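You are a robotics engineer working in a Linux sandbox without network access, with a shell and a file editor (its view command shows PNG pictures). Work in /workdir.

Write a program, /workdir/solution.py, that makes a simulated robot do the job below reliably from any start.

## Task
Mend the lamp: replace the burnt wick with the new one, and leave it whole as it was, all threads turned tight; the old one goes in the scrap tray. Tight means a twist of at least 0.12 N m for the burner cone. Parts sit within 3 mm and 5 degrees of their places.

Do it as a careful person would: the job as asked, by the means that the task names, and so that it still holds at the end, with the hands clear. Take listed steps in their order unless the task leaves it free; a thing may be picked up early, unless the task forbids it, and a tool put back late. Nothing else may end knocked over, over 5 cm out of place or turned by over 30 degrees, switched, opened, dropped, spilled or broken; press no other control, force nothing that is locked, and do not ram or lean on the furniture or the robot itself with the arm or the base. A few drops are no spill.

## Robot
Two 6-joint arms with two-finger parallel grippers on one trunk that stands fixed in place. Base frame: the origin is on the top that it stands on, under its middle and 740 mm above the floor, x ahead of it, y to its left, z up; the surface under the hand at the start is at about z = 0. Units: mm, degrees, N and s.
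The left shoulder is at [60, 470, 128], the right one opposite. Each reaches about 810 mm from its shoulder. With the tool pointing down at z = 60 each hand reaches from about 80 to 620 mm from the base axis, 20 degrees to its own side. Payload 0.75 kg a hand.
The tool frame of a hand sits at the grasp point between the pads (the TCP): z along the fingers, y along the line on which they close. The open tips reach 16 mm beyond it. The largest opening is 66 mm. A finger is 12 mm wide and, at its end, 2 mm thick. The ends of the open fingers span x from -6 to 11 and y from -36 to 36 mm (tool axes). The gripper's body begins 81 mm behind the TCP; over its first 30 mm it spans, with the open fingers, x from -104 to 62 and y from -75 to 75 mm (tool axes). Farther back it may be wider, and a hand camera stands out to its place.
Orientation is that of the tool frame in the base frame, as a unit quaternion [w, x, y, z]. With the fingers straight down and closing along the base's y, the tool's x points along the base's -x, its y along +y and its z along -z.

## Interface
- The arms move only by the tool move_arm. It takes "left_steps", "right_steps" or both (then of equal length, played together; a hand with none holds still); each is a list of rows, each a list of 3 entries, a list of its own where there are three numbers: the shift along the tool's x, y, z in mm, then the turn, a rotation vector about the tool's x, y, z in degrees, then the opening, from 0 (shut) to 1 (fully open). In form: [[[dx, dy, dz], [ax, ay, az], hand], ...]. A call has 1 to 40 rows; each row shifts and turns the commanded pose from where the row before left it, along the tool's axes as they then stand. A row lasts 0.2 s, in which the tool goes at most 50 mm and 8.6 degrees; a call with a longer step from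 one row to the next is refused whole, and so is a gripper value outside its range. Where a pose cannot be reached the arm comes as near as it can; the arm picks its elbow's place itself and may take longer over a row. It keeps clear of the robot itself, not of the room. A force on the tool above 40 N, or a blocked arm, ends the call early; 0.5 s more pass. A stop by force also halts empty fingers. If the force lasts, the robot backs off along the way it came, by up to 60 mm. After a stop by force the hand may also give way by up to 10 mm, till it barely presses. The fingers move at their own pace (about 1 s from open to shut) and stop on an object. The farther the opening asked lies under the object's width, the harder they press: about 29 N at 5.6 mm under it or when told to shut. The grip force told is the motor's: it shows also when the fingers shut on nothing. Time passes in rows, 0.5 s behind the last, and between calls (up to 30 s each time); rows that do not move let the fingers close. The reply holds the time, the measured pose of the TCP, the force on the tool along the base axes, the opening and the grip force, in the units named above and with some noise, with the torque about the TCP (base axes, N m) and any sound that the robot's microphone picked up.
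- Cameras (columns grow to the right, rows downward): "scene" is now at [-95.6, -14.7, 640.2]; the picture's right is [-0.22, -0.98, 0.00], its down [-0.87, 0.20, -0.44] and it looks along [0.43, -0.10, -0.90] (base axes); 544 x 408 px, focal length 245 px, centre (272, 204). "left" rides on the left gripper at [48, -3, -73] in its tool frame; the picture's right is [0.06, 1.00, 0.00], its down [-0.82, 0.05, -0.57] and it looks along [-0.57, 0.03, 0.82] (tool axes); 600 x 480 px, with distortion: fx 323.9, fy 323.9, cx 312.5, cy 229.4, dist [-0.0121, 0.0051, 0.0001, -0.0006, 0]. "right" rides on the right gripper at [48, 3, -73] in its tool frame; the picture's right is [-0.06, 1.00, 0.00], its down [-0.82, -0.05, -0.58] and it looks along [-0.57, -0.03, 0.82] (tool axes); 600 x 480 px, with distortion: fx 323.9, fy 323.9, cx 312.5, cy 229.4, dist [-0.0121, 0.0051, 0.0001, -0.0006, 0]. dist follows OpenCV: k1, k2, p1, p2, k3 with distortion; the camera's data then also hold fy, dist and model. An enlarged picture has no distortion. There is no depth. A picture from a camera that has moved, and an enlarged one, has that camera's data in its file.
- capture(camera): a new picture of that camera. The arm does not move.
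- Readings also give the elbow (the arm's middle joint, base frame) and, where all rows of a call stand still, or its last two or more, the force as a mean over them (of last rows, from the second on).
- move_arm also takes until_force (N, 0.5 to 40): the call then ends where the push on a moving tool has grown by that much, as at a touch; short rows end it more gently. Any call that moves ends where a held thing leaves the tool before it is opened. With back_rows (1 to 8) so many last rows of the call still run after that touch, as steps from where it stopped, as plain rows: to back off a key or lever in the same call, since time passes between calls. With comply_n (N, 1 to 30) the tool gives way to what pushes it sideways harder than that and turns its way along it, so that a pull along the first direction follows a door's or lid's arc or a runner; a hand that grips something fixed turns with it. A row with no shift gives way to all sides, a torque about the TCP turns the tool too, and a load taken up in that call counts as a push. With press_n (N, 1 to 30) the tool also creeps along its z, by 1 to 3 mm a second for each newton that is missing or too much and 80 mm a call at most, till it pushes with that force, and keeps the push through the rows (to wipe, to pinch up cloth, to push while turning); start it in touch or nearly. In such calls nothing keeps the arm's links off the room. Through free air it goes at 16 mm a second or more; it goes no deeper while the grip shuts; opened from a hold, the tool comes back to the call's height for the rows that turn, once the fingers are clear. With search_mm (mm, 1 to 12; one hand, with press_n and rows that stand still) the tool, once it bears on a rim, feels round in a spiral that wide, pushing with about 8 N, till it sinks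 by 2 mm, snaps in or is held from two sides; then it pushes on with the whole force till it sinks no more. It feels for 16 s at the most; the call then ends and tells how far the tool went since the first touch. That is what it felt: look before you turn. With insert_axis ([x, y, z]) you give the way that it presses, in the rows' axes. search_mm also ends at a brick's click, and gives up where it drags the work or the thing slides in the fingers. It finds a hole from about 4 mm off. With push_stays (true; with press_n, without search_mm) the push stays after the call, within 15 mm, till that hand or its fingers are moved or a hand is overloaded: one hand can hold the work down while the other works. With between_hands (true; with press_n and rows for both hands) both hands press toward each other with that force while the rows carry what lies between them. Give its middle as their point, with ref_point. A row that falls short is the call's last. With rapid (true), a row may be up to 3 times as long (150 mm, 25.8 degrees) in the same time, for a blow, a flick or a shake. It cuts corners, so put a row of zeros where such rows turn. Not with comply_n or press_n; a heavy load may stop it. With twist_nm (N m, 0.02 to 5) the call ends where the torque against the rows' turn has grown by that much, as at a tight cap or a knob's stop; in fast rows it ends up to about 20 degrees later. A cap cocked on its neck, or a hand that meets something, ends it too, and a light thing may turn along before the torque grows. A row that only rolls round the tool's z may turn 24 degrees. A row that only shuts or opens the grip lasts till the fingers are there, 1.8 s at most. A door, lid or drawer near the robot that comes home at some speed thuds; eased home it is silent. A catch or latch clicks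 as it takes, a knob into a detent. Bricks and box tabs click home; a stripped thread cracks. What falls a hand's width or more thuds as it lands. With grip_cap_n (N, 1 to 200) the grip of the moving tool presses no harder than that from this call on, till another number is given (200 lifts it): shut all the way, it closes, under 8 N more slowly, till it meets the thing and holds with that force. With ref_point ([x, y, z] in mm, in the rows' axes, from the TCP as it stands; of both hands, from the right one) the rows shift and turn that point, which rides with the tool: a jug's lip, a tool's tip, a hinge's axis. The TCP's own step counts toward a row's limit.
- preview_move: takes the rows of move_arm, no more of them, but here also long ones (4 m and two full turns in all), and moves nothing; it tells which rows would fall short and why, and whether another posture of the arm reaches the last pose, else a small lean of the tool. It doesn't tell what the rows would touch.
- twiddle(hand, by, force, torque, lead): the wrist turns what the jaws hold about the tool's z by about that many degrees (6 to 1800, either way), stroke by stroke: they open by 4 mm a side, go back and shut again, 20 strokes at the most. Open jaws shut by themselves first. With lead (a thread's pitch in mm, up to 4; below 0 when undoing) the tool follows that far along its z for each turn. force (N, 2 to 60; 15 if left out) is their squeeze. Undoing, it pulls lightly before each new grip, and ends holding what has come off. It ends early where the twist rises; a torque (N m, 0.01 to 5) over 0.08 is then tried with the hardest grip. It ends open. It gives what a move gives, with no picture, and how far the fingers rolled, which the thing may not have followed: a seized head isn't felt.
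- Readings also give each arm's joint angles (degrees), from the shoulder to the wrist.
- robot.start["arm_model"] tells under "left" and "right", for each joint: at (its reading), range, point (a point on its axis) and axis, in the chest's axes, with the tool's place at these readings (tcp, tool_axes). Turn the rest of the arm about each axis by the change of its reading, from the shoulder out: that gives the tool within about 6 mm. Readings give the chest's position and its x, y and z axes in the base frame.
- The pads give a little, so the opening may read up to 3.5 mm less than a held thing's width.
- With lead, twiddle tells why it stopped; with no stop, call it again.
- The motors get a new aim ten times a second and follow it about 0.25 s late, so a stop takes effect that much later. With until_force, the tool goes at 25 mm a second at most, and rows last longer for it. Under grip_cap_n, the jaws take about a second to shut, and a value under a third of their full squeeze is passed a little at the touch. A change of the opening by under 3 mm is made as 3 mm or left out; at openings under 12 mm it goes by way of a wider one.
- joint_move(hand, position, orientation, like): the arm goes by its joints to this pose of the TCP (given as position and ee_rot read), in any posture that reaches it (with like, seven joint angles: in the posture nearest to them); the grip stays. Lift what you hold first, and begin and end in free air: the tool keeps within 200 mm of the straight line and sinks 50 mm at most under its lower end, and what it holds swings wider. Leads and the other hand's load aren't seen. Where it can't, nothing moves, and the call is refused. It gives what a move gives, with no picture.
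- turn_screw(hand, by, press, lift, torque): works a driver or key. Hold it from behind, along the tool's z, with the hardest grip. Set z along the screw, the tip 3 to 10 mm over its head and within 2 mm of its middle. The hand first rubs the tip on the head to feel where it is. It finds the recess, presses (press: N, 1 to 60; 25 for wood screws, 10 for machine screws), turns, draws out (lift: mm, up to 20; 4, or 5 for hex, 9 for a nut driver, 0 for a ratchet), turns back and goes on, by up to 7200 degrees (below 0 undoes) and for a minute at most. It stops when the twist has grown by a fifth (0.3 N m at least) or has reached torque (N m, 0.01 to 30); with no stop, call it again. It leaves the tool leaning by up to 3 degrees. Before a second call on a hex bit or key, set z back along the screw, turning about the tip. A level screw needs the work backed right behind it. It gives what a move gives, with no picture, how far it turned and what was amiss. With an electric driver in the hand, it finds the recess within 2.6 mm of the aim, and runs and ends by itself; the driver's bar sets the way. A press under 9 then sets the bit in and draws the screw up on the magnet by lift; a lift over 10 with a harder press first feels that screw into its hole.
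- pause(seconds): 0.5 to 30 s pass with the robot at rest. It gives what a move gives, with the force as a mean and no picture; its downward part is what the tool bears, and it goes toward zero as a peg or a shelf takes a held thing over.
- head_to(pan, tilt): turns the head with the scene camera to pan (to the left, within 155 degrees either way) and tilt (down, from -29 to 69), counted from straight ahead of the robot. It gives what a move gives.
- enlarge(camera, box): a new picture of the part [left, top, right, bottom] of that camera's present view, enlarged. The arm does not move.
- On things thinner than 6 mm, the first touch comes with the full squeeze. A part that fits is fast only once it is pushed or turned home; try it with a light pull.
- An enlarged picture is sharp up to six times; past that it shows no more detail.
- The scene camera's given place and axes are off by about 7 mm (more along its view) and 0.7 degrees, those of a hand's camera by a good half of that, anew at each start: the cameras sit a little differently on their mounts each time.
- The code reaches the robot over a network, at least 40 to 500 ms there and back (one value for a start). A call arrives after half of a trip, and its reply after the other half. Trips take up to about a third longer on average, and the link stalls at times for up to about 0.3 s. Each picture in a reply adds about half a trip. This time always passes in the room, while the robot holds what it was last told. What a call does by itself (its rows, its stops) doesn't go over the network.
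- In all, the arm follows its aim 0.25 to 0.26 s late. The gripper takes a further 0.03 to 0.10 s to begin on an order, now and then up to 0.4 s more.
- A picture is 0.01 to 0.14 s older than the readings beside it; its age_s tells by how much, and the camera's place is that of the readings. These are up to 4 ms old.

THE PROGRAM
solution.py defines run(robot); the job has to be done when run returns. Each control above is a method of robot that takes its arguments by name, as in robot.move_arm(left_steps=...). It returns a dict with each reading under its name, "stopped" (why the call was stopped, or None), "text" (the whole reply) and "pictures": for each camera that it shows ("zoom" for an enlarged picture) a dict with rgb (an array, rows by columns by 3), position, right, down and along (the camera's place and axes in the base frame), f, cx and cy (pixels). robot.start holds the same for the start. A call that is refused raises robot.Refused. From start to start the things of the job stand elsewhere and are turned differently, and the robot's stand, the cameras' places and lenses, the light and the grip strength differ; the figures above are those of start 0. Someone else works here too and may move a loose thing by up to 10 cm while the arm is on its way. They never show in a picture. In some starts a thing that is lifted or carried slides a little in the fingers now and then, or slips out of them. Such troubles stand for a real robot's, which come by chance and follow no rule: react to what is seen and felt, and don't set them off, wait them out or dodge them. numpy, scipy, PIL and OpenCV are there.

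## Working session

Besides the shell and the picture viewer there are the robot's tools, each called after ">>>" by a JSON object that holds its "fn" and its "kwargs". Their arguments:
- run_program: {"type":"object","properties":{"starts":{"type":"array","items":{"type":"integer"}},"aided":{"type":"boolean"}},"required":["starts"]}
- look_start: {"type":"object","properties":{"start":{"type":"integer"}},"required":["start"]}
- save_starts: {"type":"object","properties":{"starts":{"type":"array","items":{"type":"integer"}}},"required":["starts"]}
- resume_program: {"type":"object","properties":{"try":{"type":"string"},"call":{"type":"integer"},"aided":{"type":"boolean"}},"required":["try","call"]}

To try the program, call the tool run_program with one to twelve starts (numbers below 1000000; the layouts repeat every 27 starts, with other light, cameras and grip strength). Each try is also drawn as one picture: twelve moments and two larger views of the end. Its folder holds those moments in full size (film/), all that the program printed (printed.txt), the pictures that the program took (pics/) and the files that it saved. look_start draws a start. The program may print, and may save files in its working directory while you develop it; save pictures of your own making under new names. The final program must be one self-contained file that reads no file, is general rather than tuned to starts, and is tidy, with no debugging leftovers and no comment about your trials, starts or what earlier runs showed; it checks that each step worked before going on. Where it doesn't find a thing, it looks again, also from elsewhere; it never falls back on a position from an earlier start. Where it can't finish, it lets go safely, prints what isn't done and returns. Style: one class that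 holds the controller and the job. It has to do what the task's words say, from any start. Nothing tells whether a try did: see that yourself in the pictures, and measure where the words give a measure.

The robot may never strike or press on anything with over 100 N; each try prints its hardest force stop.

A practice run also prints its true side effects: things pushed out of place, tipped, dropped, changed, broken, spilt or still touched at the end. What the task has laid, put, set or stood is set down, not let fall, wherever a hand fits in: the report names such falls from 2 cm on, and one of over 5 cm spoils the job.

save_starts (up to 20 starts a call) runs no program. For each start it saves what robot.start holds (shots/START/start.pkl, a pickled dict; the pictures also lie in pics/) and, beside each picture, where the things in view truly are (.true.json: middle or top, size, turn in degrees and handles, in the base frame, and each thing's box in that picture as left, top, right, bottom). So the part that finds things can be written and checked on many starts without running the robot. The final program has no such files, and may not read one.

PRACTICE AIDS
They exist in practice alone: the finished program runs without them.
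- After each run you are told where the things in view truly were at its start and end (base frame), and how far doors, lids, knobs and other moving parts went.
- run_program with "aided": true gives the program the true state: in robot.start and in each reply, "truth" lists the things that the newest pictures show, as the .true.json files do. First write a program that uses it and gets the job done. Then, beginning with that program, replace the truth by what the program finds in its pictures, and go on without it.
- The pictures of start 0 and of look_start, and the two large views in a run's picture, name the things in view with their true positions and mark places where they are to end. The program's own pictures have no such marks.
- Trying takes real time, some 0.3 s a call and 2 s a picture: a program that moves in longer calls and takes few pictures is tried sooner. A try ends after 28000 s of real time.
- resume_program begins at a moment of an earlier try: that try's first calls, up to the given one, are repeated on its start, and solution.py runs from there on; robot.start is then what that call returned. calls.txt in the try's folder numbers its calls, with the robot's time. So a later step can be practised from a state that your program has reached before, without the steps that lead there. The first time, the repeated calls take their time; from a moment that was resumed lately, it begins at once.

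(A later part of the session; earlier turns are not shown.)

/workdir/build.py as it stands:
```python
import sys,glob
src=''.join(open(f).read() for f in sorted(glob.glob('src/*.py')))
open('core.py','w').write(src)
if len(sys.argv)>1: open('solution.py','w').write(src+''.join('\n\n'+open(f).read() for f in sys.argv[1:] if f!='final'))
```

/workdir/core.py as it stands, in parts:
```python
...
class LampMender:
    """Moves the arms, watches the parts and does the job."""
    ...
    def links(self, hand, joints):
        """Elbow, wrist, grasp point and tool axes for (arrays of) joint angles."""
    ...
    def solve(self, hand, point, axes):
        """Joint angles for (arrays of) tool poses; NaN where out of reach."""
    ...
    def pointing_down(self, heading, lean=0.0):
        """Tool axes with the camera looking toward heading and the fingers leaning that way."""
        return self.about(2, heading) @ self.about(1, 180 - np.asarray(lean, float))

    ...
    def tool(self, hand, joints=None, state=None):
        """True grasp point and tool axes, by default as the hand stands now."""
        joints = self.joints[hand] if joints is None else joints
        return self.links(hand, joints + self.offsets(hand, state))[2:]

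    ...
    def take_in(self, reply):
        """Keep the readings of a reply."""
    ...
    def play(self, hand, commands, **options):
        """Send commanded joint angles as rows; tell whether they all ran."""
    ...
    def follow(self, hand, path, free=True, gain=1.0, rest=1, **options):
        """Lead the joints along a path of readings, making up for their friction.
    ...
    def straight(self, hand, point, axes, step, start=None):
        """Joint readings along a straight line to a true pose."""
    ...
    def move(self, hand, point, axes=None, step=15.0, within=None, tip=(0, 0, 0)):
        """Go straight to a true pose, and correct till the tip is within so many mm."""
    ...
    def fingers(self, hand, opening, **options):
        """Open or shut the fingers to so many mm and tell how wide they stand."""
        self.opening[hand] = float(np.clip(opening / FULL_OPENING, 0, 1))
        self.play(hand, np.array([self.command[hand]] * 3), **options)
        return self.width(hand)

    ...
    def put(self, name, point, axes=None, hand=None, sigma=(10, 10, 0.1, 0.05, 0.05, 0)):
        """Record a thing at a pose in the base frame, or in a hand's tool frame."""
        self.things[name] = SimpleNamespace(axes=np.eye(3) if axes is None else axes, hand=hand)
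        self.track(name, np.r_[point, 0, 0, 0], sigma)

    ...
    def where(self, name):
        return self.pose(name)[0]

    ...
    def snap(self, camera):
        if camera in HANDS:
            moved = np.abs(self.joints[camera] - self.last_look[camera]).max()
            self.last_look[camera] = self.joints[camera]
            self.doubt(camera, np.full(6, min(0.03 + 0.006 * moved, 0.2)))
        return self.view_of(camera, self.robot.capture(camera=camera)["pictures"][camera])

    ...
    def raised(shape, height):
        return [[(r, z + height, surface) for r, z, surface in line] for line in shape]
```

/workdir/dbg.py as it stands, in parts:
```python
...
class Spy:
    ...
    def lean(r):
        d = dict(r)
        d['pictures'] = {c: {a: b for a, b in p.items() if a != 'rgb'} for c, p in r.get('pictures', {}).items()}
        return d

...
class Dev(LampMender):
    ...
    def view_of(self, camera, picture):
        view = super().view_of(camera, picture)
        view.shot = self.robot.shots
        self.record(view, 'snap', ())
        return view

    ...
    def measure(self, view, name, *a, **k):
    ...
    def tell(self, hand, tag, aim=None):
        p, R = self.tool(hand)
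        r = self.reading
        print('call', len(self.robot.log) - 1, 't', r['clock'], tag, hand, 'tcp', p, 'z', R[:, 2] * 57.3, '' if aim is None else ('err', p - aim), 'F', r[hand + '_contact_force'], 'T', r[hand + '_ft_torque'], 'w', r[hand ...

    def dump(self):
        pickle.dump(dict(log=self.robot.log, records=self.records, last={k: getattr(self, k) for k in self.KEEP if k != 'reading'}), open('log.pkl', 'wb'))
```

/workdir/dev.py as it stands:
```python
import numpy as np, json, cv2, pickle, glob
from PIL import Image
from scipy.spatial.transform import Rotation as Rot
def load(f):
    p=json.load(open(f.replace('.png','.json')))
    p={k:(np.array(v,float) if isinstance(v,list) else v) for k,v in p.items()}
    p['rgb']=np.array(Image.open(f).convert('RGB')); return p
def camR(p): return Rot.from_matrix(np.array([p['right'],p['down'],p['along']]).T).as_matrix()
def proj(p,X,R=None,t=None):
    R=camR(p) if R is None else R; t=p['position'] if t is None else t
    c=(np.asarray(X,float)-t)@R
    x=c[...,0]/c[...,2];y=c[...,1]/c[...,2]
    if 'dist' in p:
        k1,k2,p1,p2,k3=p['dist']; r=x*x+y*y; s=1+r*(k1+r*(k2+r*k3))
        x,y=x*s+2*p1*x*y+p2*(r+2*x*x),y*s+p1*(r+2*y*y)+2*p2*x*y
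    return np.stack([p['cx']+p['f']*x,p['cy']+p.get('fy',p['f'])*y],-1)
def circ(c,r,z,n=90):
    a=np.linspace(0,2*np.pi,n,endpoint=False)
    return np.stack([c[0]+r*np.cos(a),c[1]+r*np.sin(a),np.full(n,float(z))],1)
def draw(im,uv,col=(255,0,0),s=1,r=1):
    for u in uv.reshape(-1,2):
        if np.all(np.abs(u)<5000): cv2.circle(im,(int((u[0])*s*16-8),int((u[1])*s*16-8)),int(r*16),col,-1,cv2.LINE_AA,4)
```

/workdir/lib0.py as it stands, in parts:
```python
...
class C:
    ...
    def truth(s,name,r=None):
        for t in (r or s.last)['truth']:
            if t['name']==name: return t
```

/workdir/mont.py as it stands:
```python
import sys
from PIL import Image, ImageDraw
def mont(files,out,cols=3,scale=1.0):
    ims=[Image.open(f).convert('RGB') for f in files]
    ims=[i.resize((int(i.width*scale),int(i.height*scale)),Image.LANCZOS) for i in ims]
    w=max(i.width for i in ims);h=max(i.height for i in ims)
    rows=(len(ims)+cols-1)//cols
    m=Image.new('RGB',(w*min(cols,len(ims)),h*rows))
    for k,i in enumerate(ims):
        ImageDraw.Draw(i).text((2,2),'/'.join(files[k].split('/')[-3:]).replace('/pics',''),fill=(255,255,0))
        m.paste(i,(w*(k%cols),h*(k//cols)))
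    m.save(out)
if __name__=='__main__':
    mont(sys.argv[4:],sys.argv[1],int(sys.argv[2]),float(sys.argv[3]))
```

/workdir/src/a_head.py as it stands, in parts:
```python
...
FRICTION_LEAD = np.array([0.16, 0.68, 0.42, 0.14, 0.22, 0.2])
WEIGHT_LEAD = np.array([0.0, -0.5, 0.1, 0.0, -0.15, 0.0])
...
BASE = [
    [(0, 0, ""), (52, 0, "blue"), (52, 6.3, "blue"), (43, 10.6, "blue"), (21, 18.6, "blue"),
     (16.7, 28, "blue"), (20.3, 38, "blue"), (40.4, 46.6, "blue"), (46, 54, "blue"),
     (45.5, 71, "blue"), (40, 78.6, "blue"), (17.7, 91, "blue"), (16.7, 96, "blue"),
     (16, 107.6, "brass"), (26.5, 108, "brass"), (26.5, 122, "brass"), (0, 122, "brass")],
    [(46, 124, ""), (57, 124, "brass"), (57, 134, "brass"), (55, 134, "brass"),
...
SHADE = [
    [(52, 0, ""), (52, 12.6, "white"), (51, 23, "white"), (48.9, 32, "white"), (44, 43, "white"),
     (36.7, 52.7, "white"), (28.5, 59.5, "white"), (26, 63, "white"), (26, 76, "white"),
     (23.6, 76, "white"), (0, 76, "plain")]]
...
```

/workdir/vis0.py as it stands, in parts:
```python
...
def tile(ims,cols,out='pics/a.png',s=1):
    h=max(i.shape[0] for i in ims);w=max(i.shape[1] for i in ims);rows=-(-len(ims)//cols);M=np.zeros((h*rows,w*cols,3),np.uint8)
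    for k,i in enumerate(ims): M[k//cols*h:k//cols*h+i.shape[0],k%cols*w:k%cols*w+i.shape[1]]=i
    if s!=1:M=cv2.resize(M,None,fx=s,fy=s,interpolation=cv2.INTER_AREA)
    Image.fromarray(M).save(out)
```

View /workdir/pics/a.png

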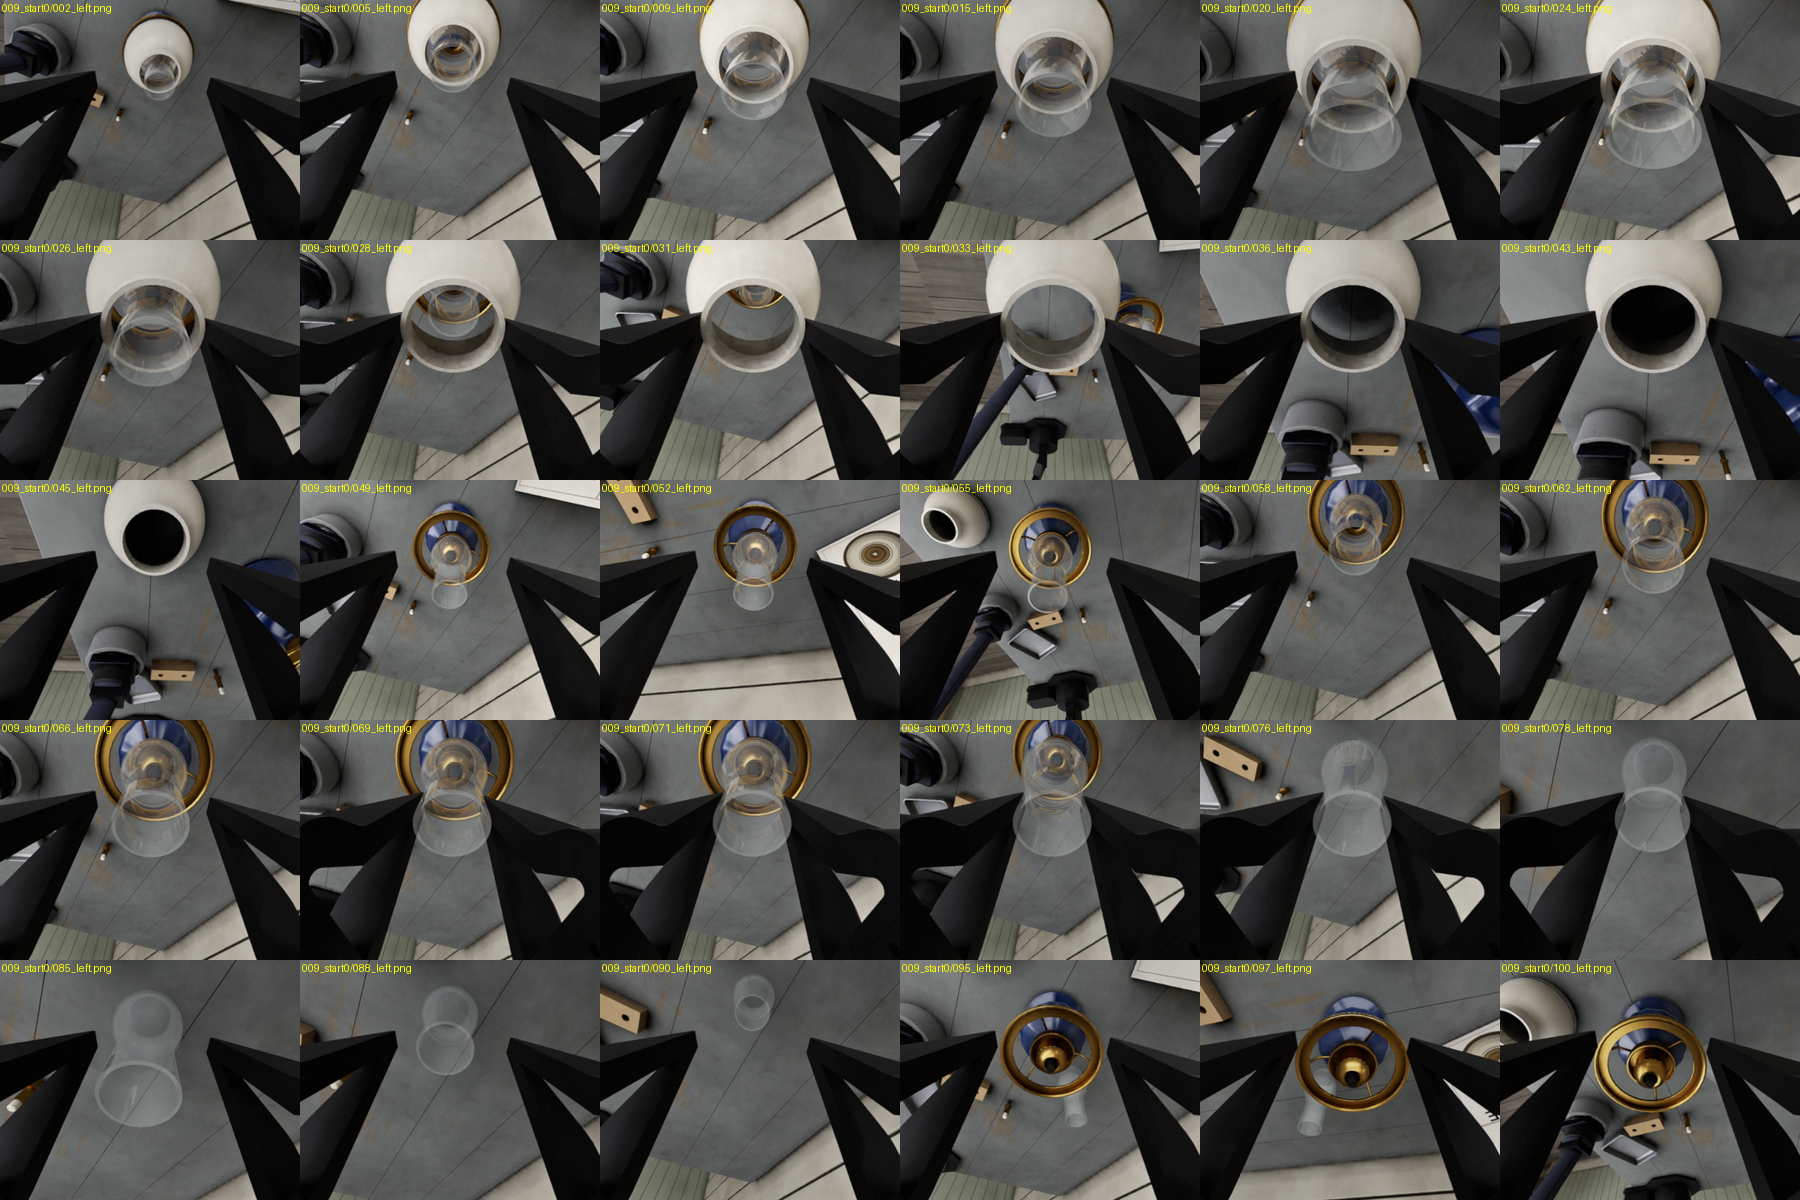

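```bash
cd /workdir; ls runs/009_start0/pics/*_left.png | tail -6; python3 - <<'E'
import glob,cv2,numpy as np
from PIL import Image
from vis0 import tile
fs=sorted(glob.glob('runs/009_start0/pics/*_left.png'))[-6:]
ims=[]
for f in (fs[0],fs[3],fs[4],fs[5]):
    im=np.array(Image.open(f).convert('RGB'))[0:330,150:450]
    im=(255*(im/255.)**.7).astype(np.uint8)
    ims.append(cv2.resize(im,None,fx=2.4,fy=2.4,interpolation=cv2.INTER_CUBIC))
tile(ims,2)
E
```

```text
runs/009_start0/pics/095_left.png
runs/009_start0/pics/097_left.png
runs/009_start0/pics/100_left.png
runs/009_start0/pics/103_left.png
runs/009_start0/pics/110_left.png
runs/009_start0/pics/114_left.png
```

View /workdir/pics/a.png

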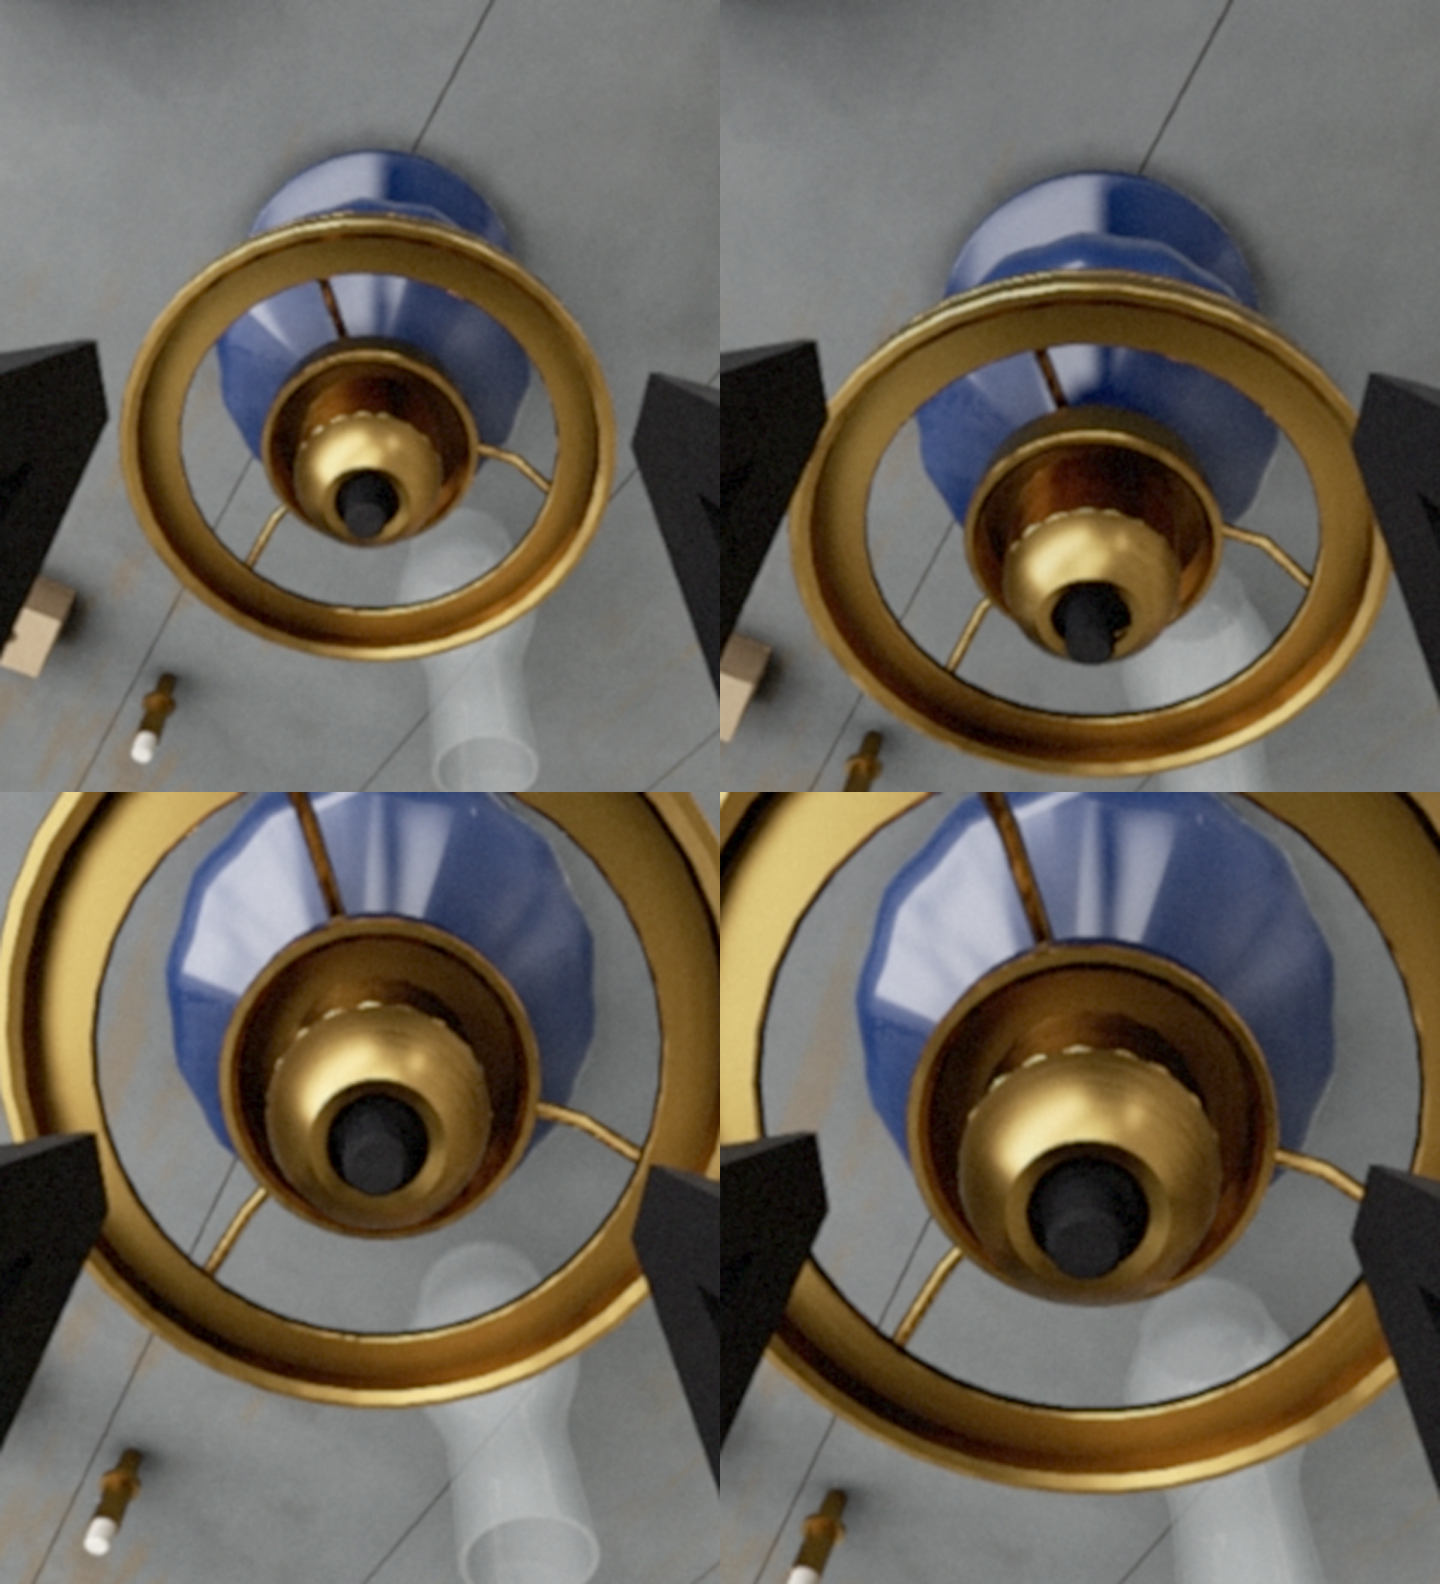

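```bash
cd /workdir; cat >> dbg.py <<'E'

    def checkpoint(self, tag):
        d = copy.deepcopy({k: v for k, v in self.__dict__.items() if k not in ('robot', 'records', 'points', 'last_fit', 'reading')})
        d['reading'] = Spy.lean(self.reading)
        self.__dict__.setdefault('points', {})[tag] = (len(self.robot.log) - 1, d)
        print('checkpoint', tag, len(self.robot.log) - 1)

    @classmethod
    def restore(cls, robot, blob):
        import base64, zlib
        self = cls.__new__(cls)
        self.__dict__.update(pickle.loads(zlib.decompress(base64.b64decode(blob))))
        self.robot, self.records = Spy(robot), []
        return self
E
python3 - <<'E'
s=open('/workdir/dbg.py').read()
s=s.replace("pickle.dump(dict(log=self.robot.log,","pickle.dump(dict(points=getattr(self, 'points', {}), log=self.robot.log,")
open('/workdir/dbg.py','w').write(s)
E
cat > snapf.py <<'E'
import sys,pickle,base64,zlib
L=pickle.load(open(f'runs/{sys.argv[1]}/log.pkl','rb'))
if len(sys.argv)<3: print({k:v[0] for k,v in L['points'].items()}); sys.exit()
n,d=L['points'][sys.argv[2]]
open('snap.py','w').write('BLOB=%r\n'%base64.b64encode(zlib.compress(pickle.dumps(d))))
print('call',n)
E
cat > exp.py <<'E'
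def run(robot):
    m = Dev(robot)
    try:
        explore(m)
    finally:
        m.dump()


def go(m, h, p, R=None, tag='go', **k):
    p = np.array(p, float)
    m.move(h, p, R, **k)
    m.tell(h, tag, p)


def press(m, h, p, D):
    m.follow(h, m.straight(h, np.array(p, float), D, 3), free=False); m.tell(h, 'press', p)
    m.command[h], keep = m.command[h], m.joints[h] + WEIGHT_LEAD + 0.5 * FRICTION_LEAD * m.way[h]
    m.play(h, np.array([keep, keep])); m.tell(h, 'relax', p)


def explore(m):
    h = 'left'
    m.measure(m.view_of(h, m.robot.start['pictures'][h]), 'fingers', 30)
    m.shapes['base'] = BASE + m.raised(SHADE, 127)
    m.put('base', [213, 139, 0], sigma=(.5, .5, .1, .02, .02, 0))
    hd = np.degrees(np.arctan2(139 - 470, 213 - 60))
    D = m.pointing_down(hd)
    off = D @ (3, 0, 0)
    go(m, h, m.where('base') + (0, 0, 320) + D @ (40, 0, 0), D, step=30)
    m.measure(m.snap(h), 'base', 45)
    go(m, h, m.where('base') + (0, 0, 245) - off, D, within=1.5)
    m.measure(m.snap(h), 'base', 25)
    go(m, h, m.where('base') + (0, 0, 206) - off, D, within=1.5, step=6)
    m.fingers(h, 0, grip_cap_n=15); m.tell(h, 'shut')
    p = m.tool(h)[0]
    go(m, h, p + (0, 0, 122), D, step=12)
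    spot = np.array([40, 230, 0.])
    D2 = m.pointing_down(-90)
    go(m, h, spot + (0, 0, 330), D2, step=20)
    go(m, h, spot + (0, 0, 92), D2, step=20)
    press(m, h, spot + (0, 0, 75), D2)
    m.fingers(h, 66); m.tell(h, 'open')
    go(m, h, spot + (0, 0, 290), D2, step=30)
    m.shapes['base'] = BASE
    go(m, h, m.where('base') + (0, 0, 280) + D @ (30, 0, 0), D, step=30)
    m.measure(m.snap(h), 'base', 25, least=.3)
    go(m, h, m.where('base') + (0, 0, 228) - off, D, within=1.5)
    m.fingers(h, 0, grip_cap_n=12); m.tell(h, 'shut')
    p = m.tool(h)[0]
    go(m, h, p + (0, 0, 60), D, step=8)
    spot = np.array([330, 60, 0.])
    go(m, h, spot + (0, 0, 280), D, step=20)
    go(m, h, spot + (0, 0, 130), D, step=20)
    press(m, h, spot + (0, 0, 113), D)
    m.fingers(h, 66); m.tell(h, 'open')
    go(m, h, spot + (0, 0, 220), D)
    go(m, h, m.where('base') + (0, 0, 200) + D @ (40, 0, 0), D)
    m.measure(m.snap(h), 'base', 25, least=.3)
    m.fingers(h, 48)
    go(m, h, m.where('base') + (0, 0, 165), D, within=1)
    m.measure(m.snap(h), 'base', 25, least=.3)
    go(m, h, m.where('base') + (0, 0, 140), D, within=1, step=5)
    m.measure(m.snap(h), 'base', 25, least=.3)
    m.checkpoint('cone')
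    m.fingers(h, 0, grip_cap_n=200); m.tell(h, 'shut')
    m.snap(h)
    for k in range(4):
        r = m.take_in(m.robot.twiddle(hand=h, by=-360, force=25, lead=-2)); m.tell(h, 'twiddle')
        print(r['text'])
        m.snap(h)
        print({k: (v.get('middle'), v.get('turn')) for k, v in m.robot.truth.items()})
        if r['left_grasp_force'] > 5:
            break
    m.checkpoint('undone')
E
python3 build.py dbg.py exp.py; python3 -c "
import json,glob
print(json.load(open(glob.glob('shots/0/pics/*scene.true.json')[0])))" | head -c 900
```

```text
{'time_s': 0.0, 'things': [{'name': 'blue lamp base', 'centre': [213.0, 139.0, 67.0], 'size': [114.0, 114.0, 134.0], 'yaw': -74.0, 'tilt': 0, 'foot_top_z': [0.0, 134.0], 'box': [154, 179, 214, 238]}, {'name': 'new wick', 'centre': [212.0, -83.0, 26.0], 'size': [17.0, 17.0, 52.0], 'yaw': 77.0, 'tilt': 0, 'foot_top_z': [0.0, 52.0], 'box': [269, 195, 275, 206]}, {'name': 'glass chimney', 'centre': [213.0, 139.0, 175.0], 'size': [58.0, 58.0, 125.0], 'yaw': -74.0, 'tilt': 0, 'foot_top_z': [112.0, 237.0], 'box': [153, 166, 180, 192]}, {'name': 'lamp shade', 'centre': [213.0, 139.0, 165.0], 'size': [104.0, 104.0, 76.0], 'yaw': -74.0, 'tilt': 0, 'foot_top_z': [127.0, 203.0], 'box': [153, 171, 202, 219]}, {'name': 'scrap tray', 'top': [31.0, -156.0, 4.0], 'size': [124.0, 94.0], 'yaw': -64.0}, {'name': 'leaflet', 'centre': [300.0, 490.0, 133.0], 'size': [420.0, 193.0, 265.0], 'yaw': -70.0, 'tilt':
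```

>>> {"fn": "run_program", "kwargs": {"starts": [0], "aided": true}}

```text
start 0: the program ran to its end; ended at 190 s after 44 calls; force stops 0; side effects: lamp font is still touched; lamp cone is still touched; picture: runs/010_start0/film.png
truly, at the start (base frame, mm): blue lamp base middle [213.0, 139.0, 67.0], turned -74.0 degrees; new wick middle [212.0, -83.0, 26.0], turned 77.0 degrees; glass chimney middle [213.0, 139.0, 175.0], turned -74.0 degrees; lamp shade middle [213.0, 139.0, 165.0], turned -74.0 degrees; scrap tray top [31.0, -156.0, 4.0], turned -64.0 degrees; leaflet middle [300.0, 490.0, 133.0], turned -70.0 degrees
truly, at the end (base frame, mm): blue lamp base middle [218.0, 139.0, 67.0], turned 94.0 degrees; new wick middle [212.0, -83.0, 26.0], turned 77.0 degrees; glass chimney middle [329.0, 66.0, 63.0], turned -75.0 degrees; lamp shade middle [35.0, 229.0, 38.0], turned -99.0 degrees; burner cone middle [218.0, 139.0, 128.0], turned 95.0 degrees; burnt wick middle [218.0, 139.0, 126.0], turned 95.0 degrees; scrap tray top [31.0, -156.0, 4.0], turned -64.0 degrees; leaflet middle [300.0, 490.0, 133.0], turned -70.0 degrees; scrap tray middle [31.0, -156.0, 11.0], turned -64.0 degrees
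0
call 28 t 57.6 go left tcp [330.3  59.2 221.7] z [ -0.1  -0.3 -57.3] ('err', array([ 0.3, -0.8,  1.7])) F [-11.5, 17.8, -9.4] T [-0.31, -0.13, 0.0] w 66.0 0.1
call 29 t 61.3 go left tcp [196.9 172.5 199.9] z [  0.2  -0.1 -57.3] ('err', array([ 0.1, -0.5, -0.1])) F [6.5, -11.0, 4.0] T [0.25, 0.23, 0.02] w 66.0 0.0
   call 30 shot 4 rec 9 measure base True q 0.59 strain 1.2 [213.9 136.7   0. ] off [-1.1  0.5 -1.5  0.1 -0.4 -0. ]
call 33 t 66.3 go left tcp [214.6 136.3 164.7] z [ -0.2  -0.2 -57.3] ('err', array([ 0.8, -0.4, -0.3])) F [-5.7, 10.9, -4.3] T [-0.19, -0.21, 0.0] w 47.5 0.1
   call 34 shot 5 rec 11 measure base True q 0.52 strain 0.5 [213.9 136.7   0. ] off [-1.2  0.4 -1.5  0.1 -0.5  0.1]
call 39 t 72.8 go left tcp [213.7 136.2 140.7] z [ -0.1  -0.2 -57.3] ('err', array([-0.1, -0.5,  0.7])) F [-9.2, 6.9, 3.8] T [-0.16, -0.37, -0.05] w 46.8 0.1
   call 40 shot 6 rec 13 measure base True q 0.43 strain 9.7 [214.1 136.3   0. ] off [-1.3  0.5 -1.4  0.2 -0.7  0.1]
checkpoint cone 40
call 41 t 74.6 shut left tcp [215.8 137.  138.4] z [  0.    0.3 -57.3]  F [-6.3, 7.7, 1.5] T [-0.39, -0.26, -0.06] w 32.2 28.7
   call 43 twiddle | the grip shut on nothing | fingers rolled: -128.0 strokes: 5 stopped: the grip shut on nothing
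call 43 t 189.9 twiddle left tcp [213.8 137.5 138.4] z [ -1.9   2.4 -57.2]  F [-0.7, 3.1, 0.8] T [0.11, 0.17, -0.01] w 42.0 22.7
clock: 189.9
left_position: [216.3, 149.2, 135.1]
left_ee_rot: [-0.011, 0.808, -0.588, -0.039]
left_contact_force: [-0.7, 3.1, 0.8]
left_mean force: [-0.97, 3.32, 0.54]
left_ft_torque: [0.11, 0.17, -0.01]
left_grip_width: 42.0
left_grasp_force: 22.7
left_joint angles: [63.5, 5.1, 0.0, 101.8, 1.0, 77.7, 171.1]
left_elbow: [98.0, 392.9, 422.2]
right_position: [300.3, -469.7, 326.3]
right_ee_rot: [-0.005, -0.001, 1.0, 0.0]
right_contact_force: [-1.1, 0.1, -0.3]
right_mean force: [0.13, -0.04, 0.02]
right_ft_torque: [0.0, 0.02, 0.01]
right_grip_width: 66.0
right_grasp_force: 0.2
right_joint angles: [0.1, -19.2, 0.0, 90.7, 0.0, 109.1, -0.1]
right_elbow: [18.1, -470.1, 431.0]
chest position: [-0.0, -0.0, 128.0]
chest axes: [[1.0, 0.0, 0.0], [0.0, 1.0, 0.0], [0.0, 0.0, 1.0]]
head pan, tilt: [-12.8, 63.6]
fingers rolled: -128.0
strokes: 5
stopped: the grip shut on nothing
{'blue lamp base': (None, None), 'new wick': (None, None), 'glass chimney': (None, None), 'lamp shade': (None, None), 'scrap tray': (None, None), 'leaflet': (None, None), 'burner cone': (None, None), 'burnt wick': (None, None)}
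checkpoint undone 44
```

```bash
cd /workdir; tail -8 runs/010_start0/calls.txt | cut -c1-250; ls runs/010_start0/film; python3 mont.py pics/a.png 3 0.9 $(ls runs/010_start0/pics/*_left.png | tail -n 3)
```

```text
37 70.8 s move_arm
38 71.8 s move_arm
39 72.8 s move_arm
40 72.9 s capture
41 74.6 s move_arm
42 74.7 s capture
43 189.9 s twiddle
44 190.0 s capture
00_0s.png
01_7s.png
02_22s.png
03_27s.png
04_32s.png
05_38s.png
06_50s.png
07_55s.png
08_61s.png
09_66s.png
10_190s.png
11_190s.png
```

View /workdir/pics/a.png

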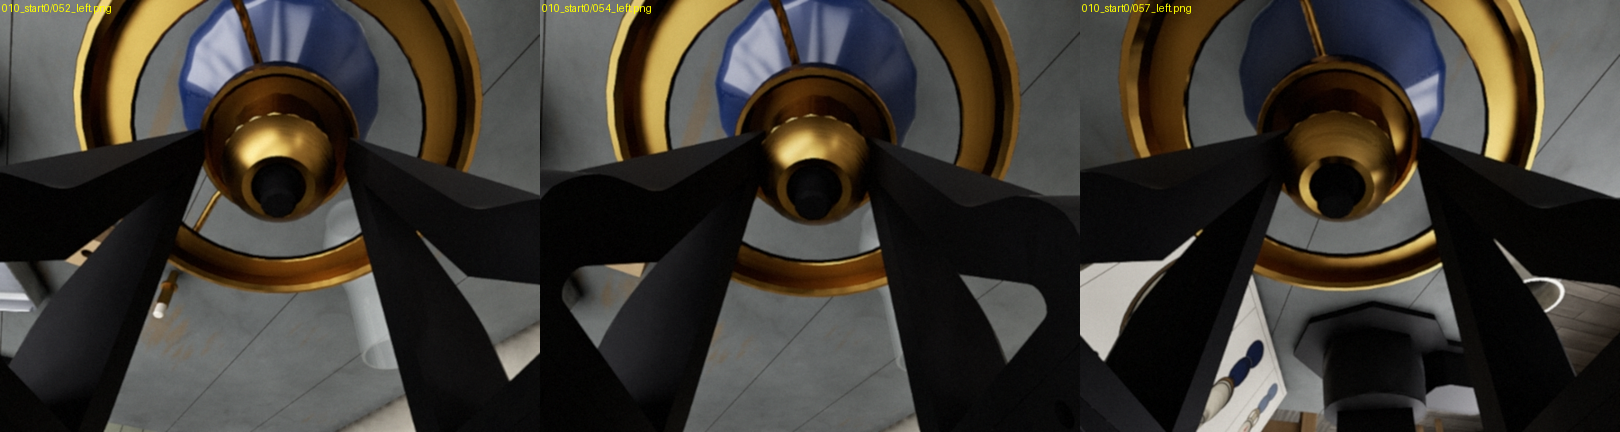

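View /workdir/runs/010_start0/film.png

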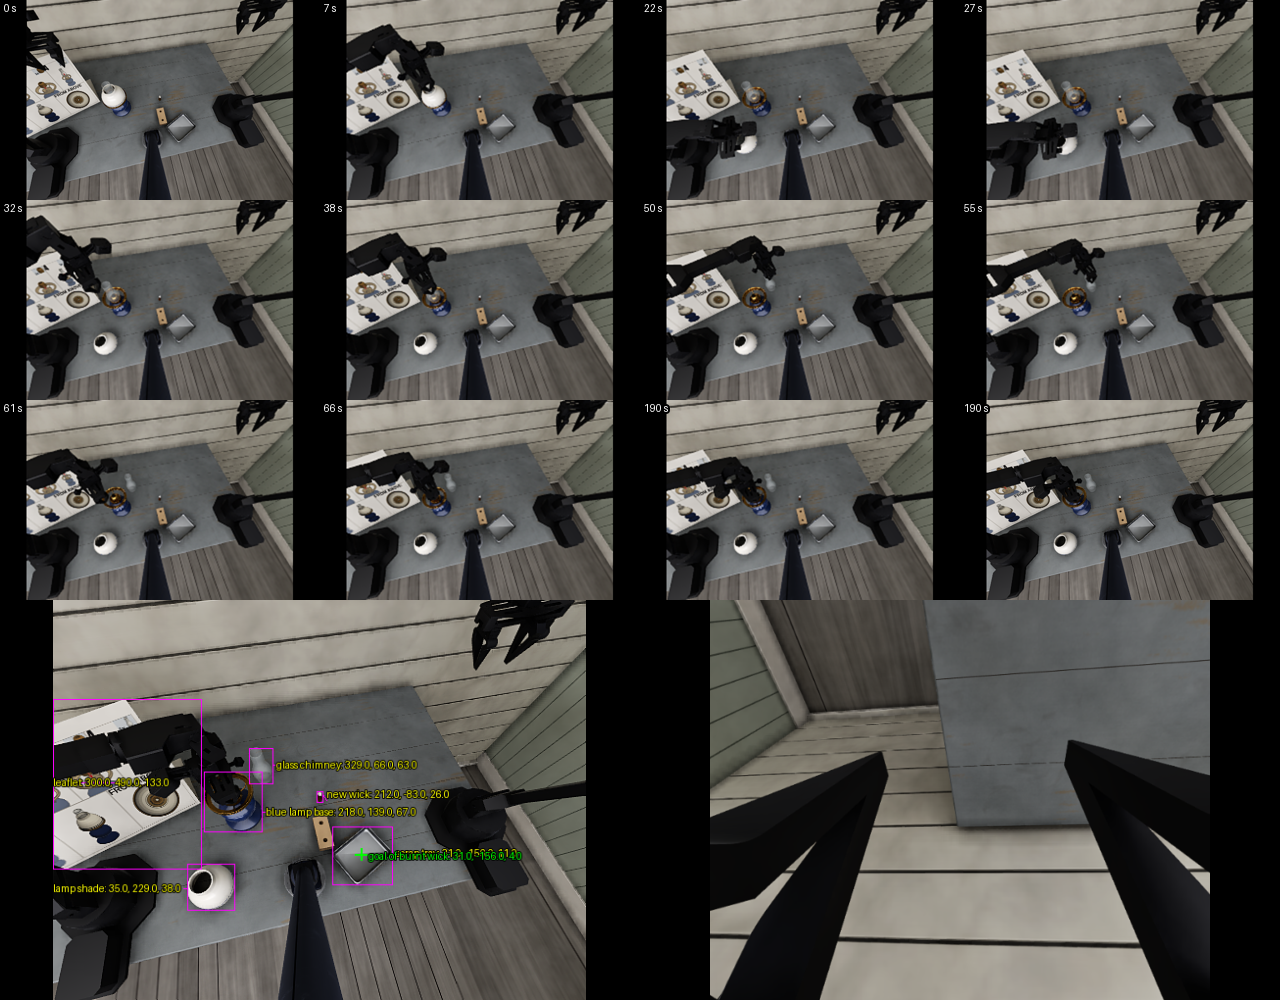

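```bash
cd /workdir; cat > k1.py <<'E'
from core import *
import pickle
np.set_printoptions(precision=3,suppress=True,linewidth=190)
class R: pass
for d in ('006_start0','007_start0','007_start27','008_start1','008_start2'):
    L=pickle.load(open(f'runs/{d}/log.pkl','rb'));r=R();r.start=L[0];m=LampMender(r)
    X=[];Y=[]
    for x in L[1:]:
        if 'left_position' not in x or 'out of reach' in x['text']: 
            if 'out of reach' in x['text']: break
            continue
        m.take_in(x);q=m.joints['left'];c=m.solve('left',*x['cmd']['left'])
        p,A=m.links('left',q)[2:]
        J=[]
        for k in range(6):
            e=np.zeros(6);e[k]=.01;p2,A2=m.links('left',q+e)[2:]
            J.append(np.r_[(p2-p)/1000,Rotation.from_matrix(A2@A.T).as_rotvec()]/np.radians(.01))
        tau=np.array(J)@np.r_[x['left_contact_force'],x['left_ft_torque']]
        X.append(c-q);Y.append(-tau)
    X=np.array(X);Y=np.array(Y);ok=np.isfinite(X).all(1)&(np.abs(X).max(1)<3);X=X[ok];Y=Y[ok]
    print(d,len(X))
    if len(X)<8: continue
    for k in range(6):
        a=np.polyfit(X[:,k],Y[:,k],1);print(k,'K Nm/deg',a[0].round(3),'zero',(-a[1]/a[0]).round(2),'res',np.std(Y[:,k]-np.polyval(a,X[:,k])).round(3),'tau range',np.percentile(Y[:,k],[5,20,80,95]),'lead',np.percentile(X[:,k],[5,20,80,95]))
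E
python3 k1.py
```

```text
006_start0 36
0 K Nm/deg 0.162 zero -0.12 res 0.288 tau range [-0.374 -0.193  0.248  0.614] lead [-0.041  0.102  0.249  0.365]
1 K Nm/deg -0.544 zero -0.01 res 0.87 tau range [-1.626 -0.399  0.884  1.381] lead [-0.743 -0.7   -0.306  0.293]
2 K Nm/deg 4.706 zero 0.1 res 1.582 tau range [-3.577 -1.53   2.874  3.233] lead [-0.236 -0.079  0.492  0.811]
3 K Nm/deg 1.207 zero -0.29 res 0.153 tau range [-0.16  -0.081  0.221  0.396] lead [-0.332 -0.298 -0.166 -0.132]
4 K Nm/deg -0.169 zero 1.33 res 1.133 tau range [-1.833 -1.089  1.277  1.588] lead [-0.733 -0.44  -0.088  0.04 ]
5 K Nm/deg 0.038 zero 0.27 res 0.02 tau range [-0.041 -0.021  0.009  0.029] lead [-0.121  0.032  0.194  0.396]
007_start0 29
0 K Nm/deg 0.38 zero 0.33 res 0.271 tau range [-0.289 -0.239  0.188  0.334] lead [-0.001  0.22   0.496  0.579]
1 K Nm/deg -0.49 zero -0.94 res 0.547 tau range [-1.368 -0.985  0.164  0.52 ] lead [-1.095 -0.597  0.551  0.748]
2 K Nm/deg 4.124 zero 0.08 res 2.092 tau range [-4.144 -3.824  2.571  3.854] lead [-0.876 -0.644  0.291  0.735]
3 K Nm/deg 0.087 zero -0.08 res 0.188 tau range [-0.325 -0.206  0.17   0.22 ] lead [-0.458 -0.392 -0.208 -0.141]
4 K Nm/deg -1.867 zero -0.23 res 1.579 tau range [-2.398 -1.989  1.293  2.37 ] lead [-0.33  -0.208  0.299  0.383]
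5 K Nm/deg 0.06 zero 0.38 res 0.036 tau range [-0.062 -0.044  0.034  0.058] lead [0.09  0.129 0.448 0.568]
007_start27 29
0 K Nm/deg 0.004 zero -12.57 res 0.281 tau range [-0.298 -0.105  0.18   0.238] lead [0.29  0.448 0.613 0.724]
1 K Nm/deg -0.512 zero -0.74 res 0.465 tau range [-1.275 -0.908  0.23   0.392] lead [-1.115 -0.719  0.543  0.756]
2 K Nm/deg 6.491 zero -0.16 res 0.952 tau range [-4.232 -3.643  3.305  3.647] lead [-0.882 -0.635  0.199  0.485]
3 K Nm/deg 0.081 zero -1.0 res 0.122 tau range [-0.202 -0.058  0.143  0.167] lead [-0.818 -0.655 -0.548 -0.268]
4 K Nm/deg -3.306 zero -0.09 res 1.213 tau range [-2.275 -1.903  1.471  2.03 ] lead [-0.517 -0.106  0.215  0.568]
5 K Nm/deg 0.006 zero 0.82 res 0.03 tau range [-0.056 -0.022  0.025  0.042] lead [0.015 0.282 0.62  0.764]
008_start1 101
0 K Nm/deg -0.81 zero 0.01 res 0.136 tau range [-0.188 -0.078  0.128  0.233] lead [-0.05  -0.05  -0.013 -0.013]
1 K Nm/deg -0.194 zero -0.24 res 0.177 tau range [-0.28  -0.139  0.145  0.289] lead [-0.309 -0.299 -0.21  -0.21 ]
2 K Nm/deg 0.592 zero 0.21 res 0.187 tau range [-0.218 -0.091  0.193  0.354] lead [0.296 0.301 0.342 0.367]
3 K Nm/deg 0.683 zero 0.05 res 0.092 tau range [-0.138 -0.066  0.074  0.17 ] lead [0.06  0.06  0.079 0.079]
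4 K Nm/deg -0.768 zero -0.41 res 0.095 tau range [-0.13  -0.047  0.097  0.184] lead [-0.51  -0.49  -0.43  -0.411]
5 K Nm/deg -0.192 zero -0.01 res 0.019 tau range [-0.03 -0.02  0.02  0.03] lead [-0.03  -0.03   0.002  0.002]
008_start2 101
0 K Nm/deg 0.665 zero 0.04 res 0.118 tau range [-0.184 -0.091  0.103  0.185] lead [0.021 0.025 0.046 0.046]
1 K Nm/deg -0.556 zero -0.34 res 0.143 tau range [-0.243 -0.1    0.118  0.236] lead [-0.361 -0.359 -0.343 -0.335]
2 K Nm/deg 2.009 zero 0.34 res 0.215 tau range [-0.464 -0.228  0.126  0.27 ] lead [0.3   0.302 0.333 0.342]
3 K Nm/deg -1.59 zero -0.04 res 0.098 tau range [-0.169 -0.084  0.078  0.147] lead [-0.04  -0.04  -0.039 -0.039]
4 K Nm/deg 0.619 zero -0.39 res 0.112 tau range [-0.186 -0.13   0.068  0.173] lead [-0.479 -0.456 -0.414 -0.414]
5 K Nm/deg 0.197 zero 0.02 res 0.021 tau range [-0.03 -0.02  0.02  0.04] lead [0.011 0.015 0.035 0.035]
```

```bash
cd /workdir; sed -i "s/p,A=m.links('left',q)\[2:\]/_,p,_,A=m.links('left',q)/; s/p2,A2=m.links('left',q+e)\[2:\]/_,p2,_,A2=m.links('left',q+e)/; s/,'008_start1','008_start2'//" k1.py; python3 k1.py; cat kin.py | head -30; python3 - <<'E'
import pickle
s=pickle.load(open('/workdir/shots/0/start.pkl','rb'))
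print(s['arm_model']['left'])
E
```

```text
006_start0 36
0 K Nm/deg 0.176 zero -0.09 res 0.288 tau range [-0.374 -0.195  0.252  0.613] lead [-0.041  0.102  0.249  0.365]
1 K Nm/deg 1.966 zero -0.36 res 0.444 tau range [-1.187 -0.923  0.405  1.157] lead [-0.743 -0.7   -0.306  0.293]
2 K Nm/deg 2.351 zero 0.12 res 0.723 tau range [-1.842 -0.346  1.336  1.507] lead [-0.236 -0.079  0.492  0.811]
3 K Nm/deg 0.222 zero -0.49 res 0.025 tau range [0.01  0.035 0.082 0.1  ] lead [-0.332 -0.298 -0.166 -0.132]
4 K Nm/deg 0.355 zero 0.26 res 0.197 tau range [-0.373 -0.348 -0.182  0.344] lead [-0.733 -0.44  -0.088  0.04 ]
5 K Nm/deg 0.038 zero 0.27 res 0.02 tau range [-0.041 -0.021  0.009  0.029] lead [-0.121  0.032  0.194  0.396]
007_start0 29
0 K Nm/deg 0.411 zero 0.4 res 0.226 tau range [-0.389 -0.269  0.218  0.286] lead [-0.001  0.22   0.496  0.579]
1 K Nm/deg 1.828 zero -0.04 res 0.622 tau range [-2.084 -1.227  1.261  1.67 ] lead [-1.095 -0.597  0.551  0.748]
2 K Nm/deg 1.953 zero 0.12 res 0.855 tau range [-1.958 -1.784  1.285  1.559] lead [-0.876 -0.644  0.291  0.735]
3 K Nm/deg 0.125 zero -0.4 res 0.083 tau range [-0.134 -0.099  0.071  0.104] lead [-0.458 -0.392 -0.208 -0.141]
4 K Nm/deg 0.544 zero -0.03 res 0.209 tau range [-0.357 -0.206  0.303  0.376] lead [-0.33  -0.208  0.299  0.383]
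5 K Nm/deg 0.06 zero 0.38 res 0.036 tau range [-0.062 -0.044  0.034  0.058] lead [0.09  0.129 0.448 0.568]
007_start27 29
0 K Nm/deg -0.075 zero 0.92 res 0.217 tau range [-0.313 -0.131  0.193  0.263] lead [0.29  0.448 0.613 0.724]
1 K Nm/deg 1.982 zero -0.01 res 0.358 tau range [-2.311 -1.517  1.235  1.517] lead [-1.115 -0.719  0.543  0.756]
2 K Nm/deg 2.771 zero -0.12 res 0.464 tau range [-1.843 -1.692  1.137  1.495] lead [-0.882 -0.635  0.199  0.485]
3 K Nm/deg 0.258 zero -0.71 res 0.077 tau range [-0.128 -0.053  0.115  0.125] lead [-0.818 -0.655 -0.548 -0.268]
4 K Nm/deg 0.747 zero 0.08 res 0.179 tau range [-0.369 -0.337  0.336  0.37 ] lead [-0.517 -0.106  0.215  0.568]
5 K Nm/deg 0.006 zero 0.82 res 0.03 tau range [-0.056 -0.022  0.025  0.042] lead [0.015 0.282 0.62  0.764]
import numpy as np
from scipy.spatial.transform import Rotation as Rot
J=[0,1,3,4,5,6]
def rodr(a,t):
    K=np.array([[0,-a[2],a[1]],[a[2],0,-a[0]],[-a[1],a[0],0]])
    return np.eye(3)+np.sin(t)*K+(1-np.cos(t))*K@K
class Arm:
    def __init__(s,m,chest=np.array([0,0,128.])):
        s.q0=np.array(m['at'])[J]; s.pt=np.array(m['point'])[J]+chest; ax=np.array(m['axis'])[J]; s.ax=ax/np.linalg.norm(ax,axis=1)[:,None]
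        s.tcp=np.array(m['tcp'])+chest; s.R0=Rot.from_matrix(np.array(m['tool_axes']).T).as_matrix(); s.rng=np.array(m['range'])[J]
    def fk(s,q,full=False):
        R=np.eye(3);t=np.zeros(3);P=[];A=[]
        for i in range(6):
            P.append(R@s.pt[i]+t);A.append(R@s.ax[i])
            Ri=rodr(s.ax[i],np.radians(q[i]-s.q0[i])); t=t+R@(s.pt[i]-Ri@s.pt[i]); R=R@Ri
        p=R@s.tcp+t;R=R@s.R0
        if full: return p,R,np.array(P),np.array(A)
        return p,R
    def jac(s,q):
        p,R,P,A=s.fk(q,True); return np.vstack([np.cross(A,p-P).T,A.T])
    def ik(s,p,R,q):
        q=np.array(q,float)
        for _ in range(30):
            pc,Rc=s.fk(q); e=np.r_[p-pc,Rot.from_matrix(R@Rc.T).as_rotvec()]
            if np.abs(e[:3]).max()<1e-3 and np.abs(e[3:]).max()<1e-5:break
            q+=np.clip(np.degrees(np.linalg.solve(s.jac(q),e)),-20,20)
        return q
def qR(q): return Rot.from_quat([q[1],q[2],q[3],q[0]]).as_matrix()
{'at': [36.15, -12.49, 0.01, 88.49, -0.14, 104.45, 35.98], 'range': [[-175.0, 175.0], [-104.0, 70.0], [0.0, 0.0], [2.0, 178.0], [-175.0, 175.0], [-105.0, 126.0], [-175.0, 175.0]], 'point': [[60.0, 470.0, -48.0], [60.0, 470.0, 0.0], [60.0, 470.0, 0.0], [54.5, 474.0, 305.8], [211.2, 359.5, 354.2], [289.6, 302.3, 378.4], [289.1, 302.9, 273.7]], 'axis': [[0.0, 0.0, -1.0], [0.5899, 0.8074, 0.0], [0.0, 0.0, 0.0], [0.5899, 0.8074, 0.0], [-0.7835, 0.5724, -0.2419], [0.5895, 0.8078, 0.0024], [0.005, -0.0066, 1.0]], 'slides': [False, False, False, False, False, False, False], 'tcp': [288.7, 303.6, 178.7], 'tool_axes': [[-1.0, 0.0016, 0.0042], [0.0016, 1.0, 0.0065], [-0.0042, 0.0066, -1.0]]}
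```

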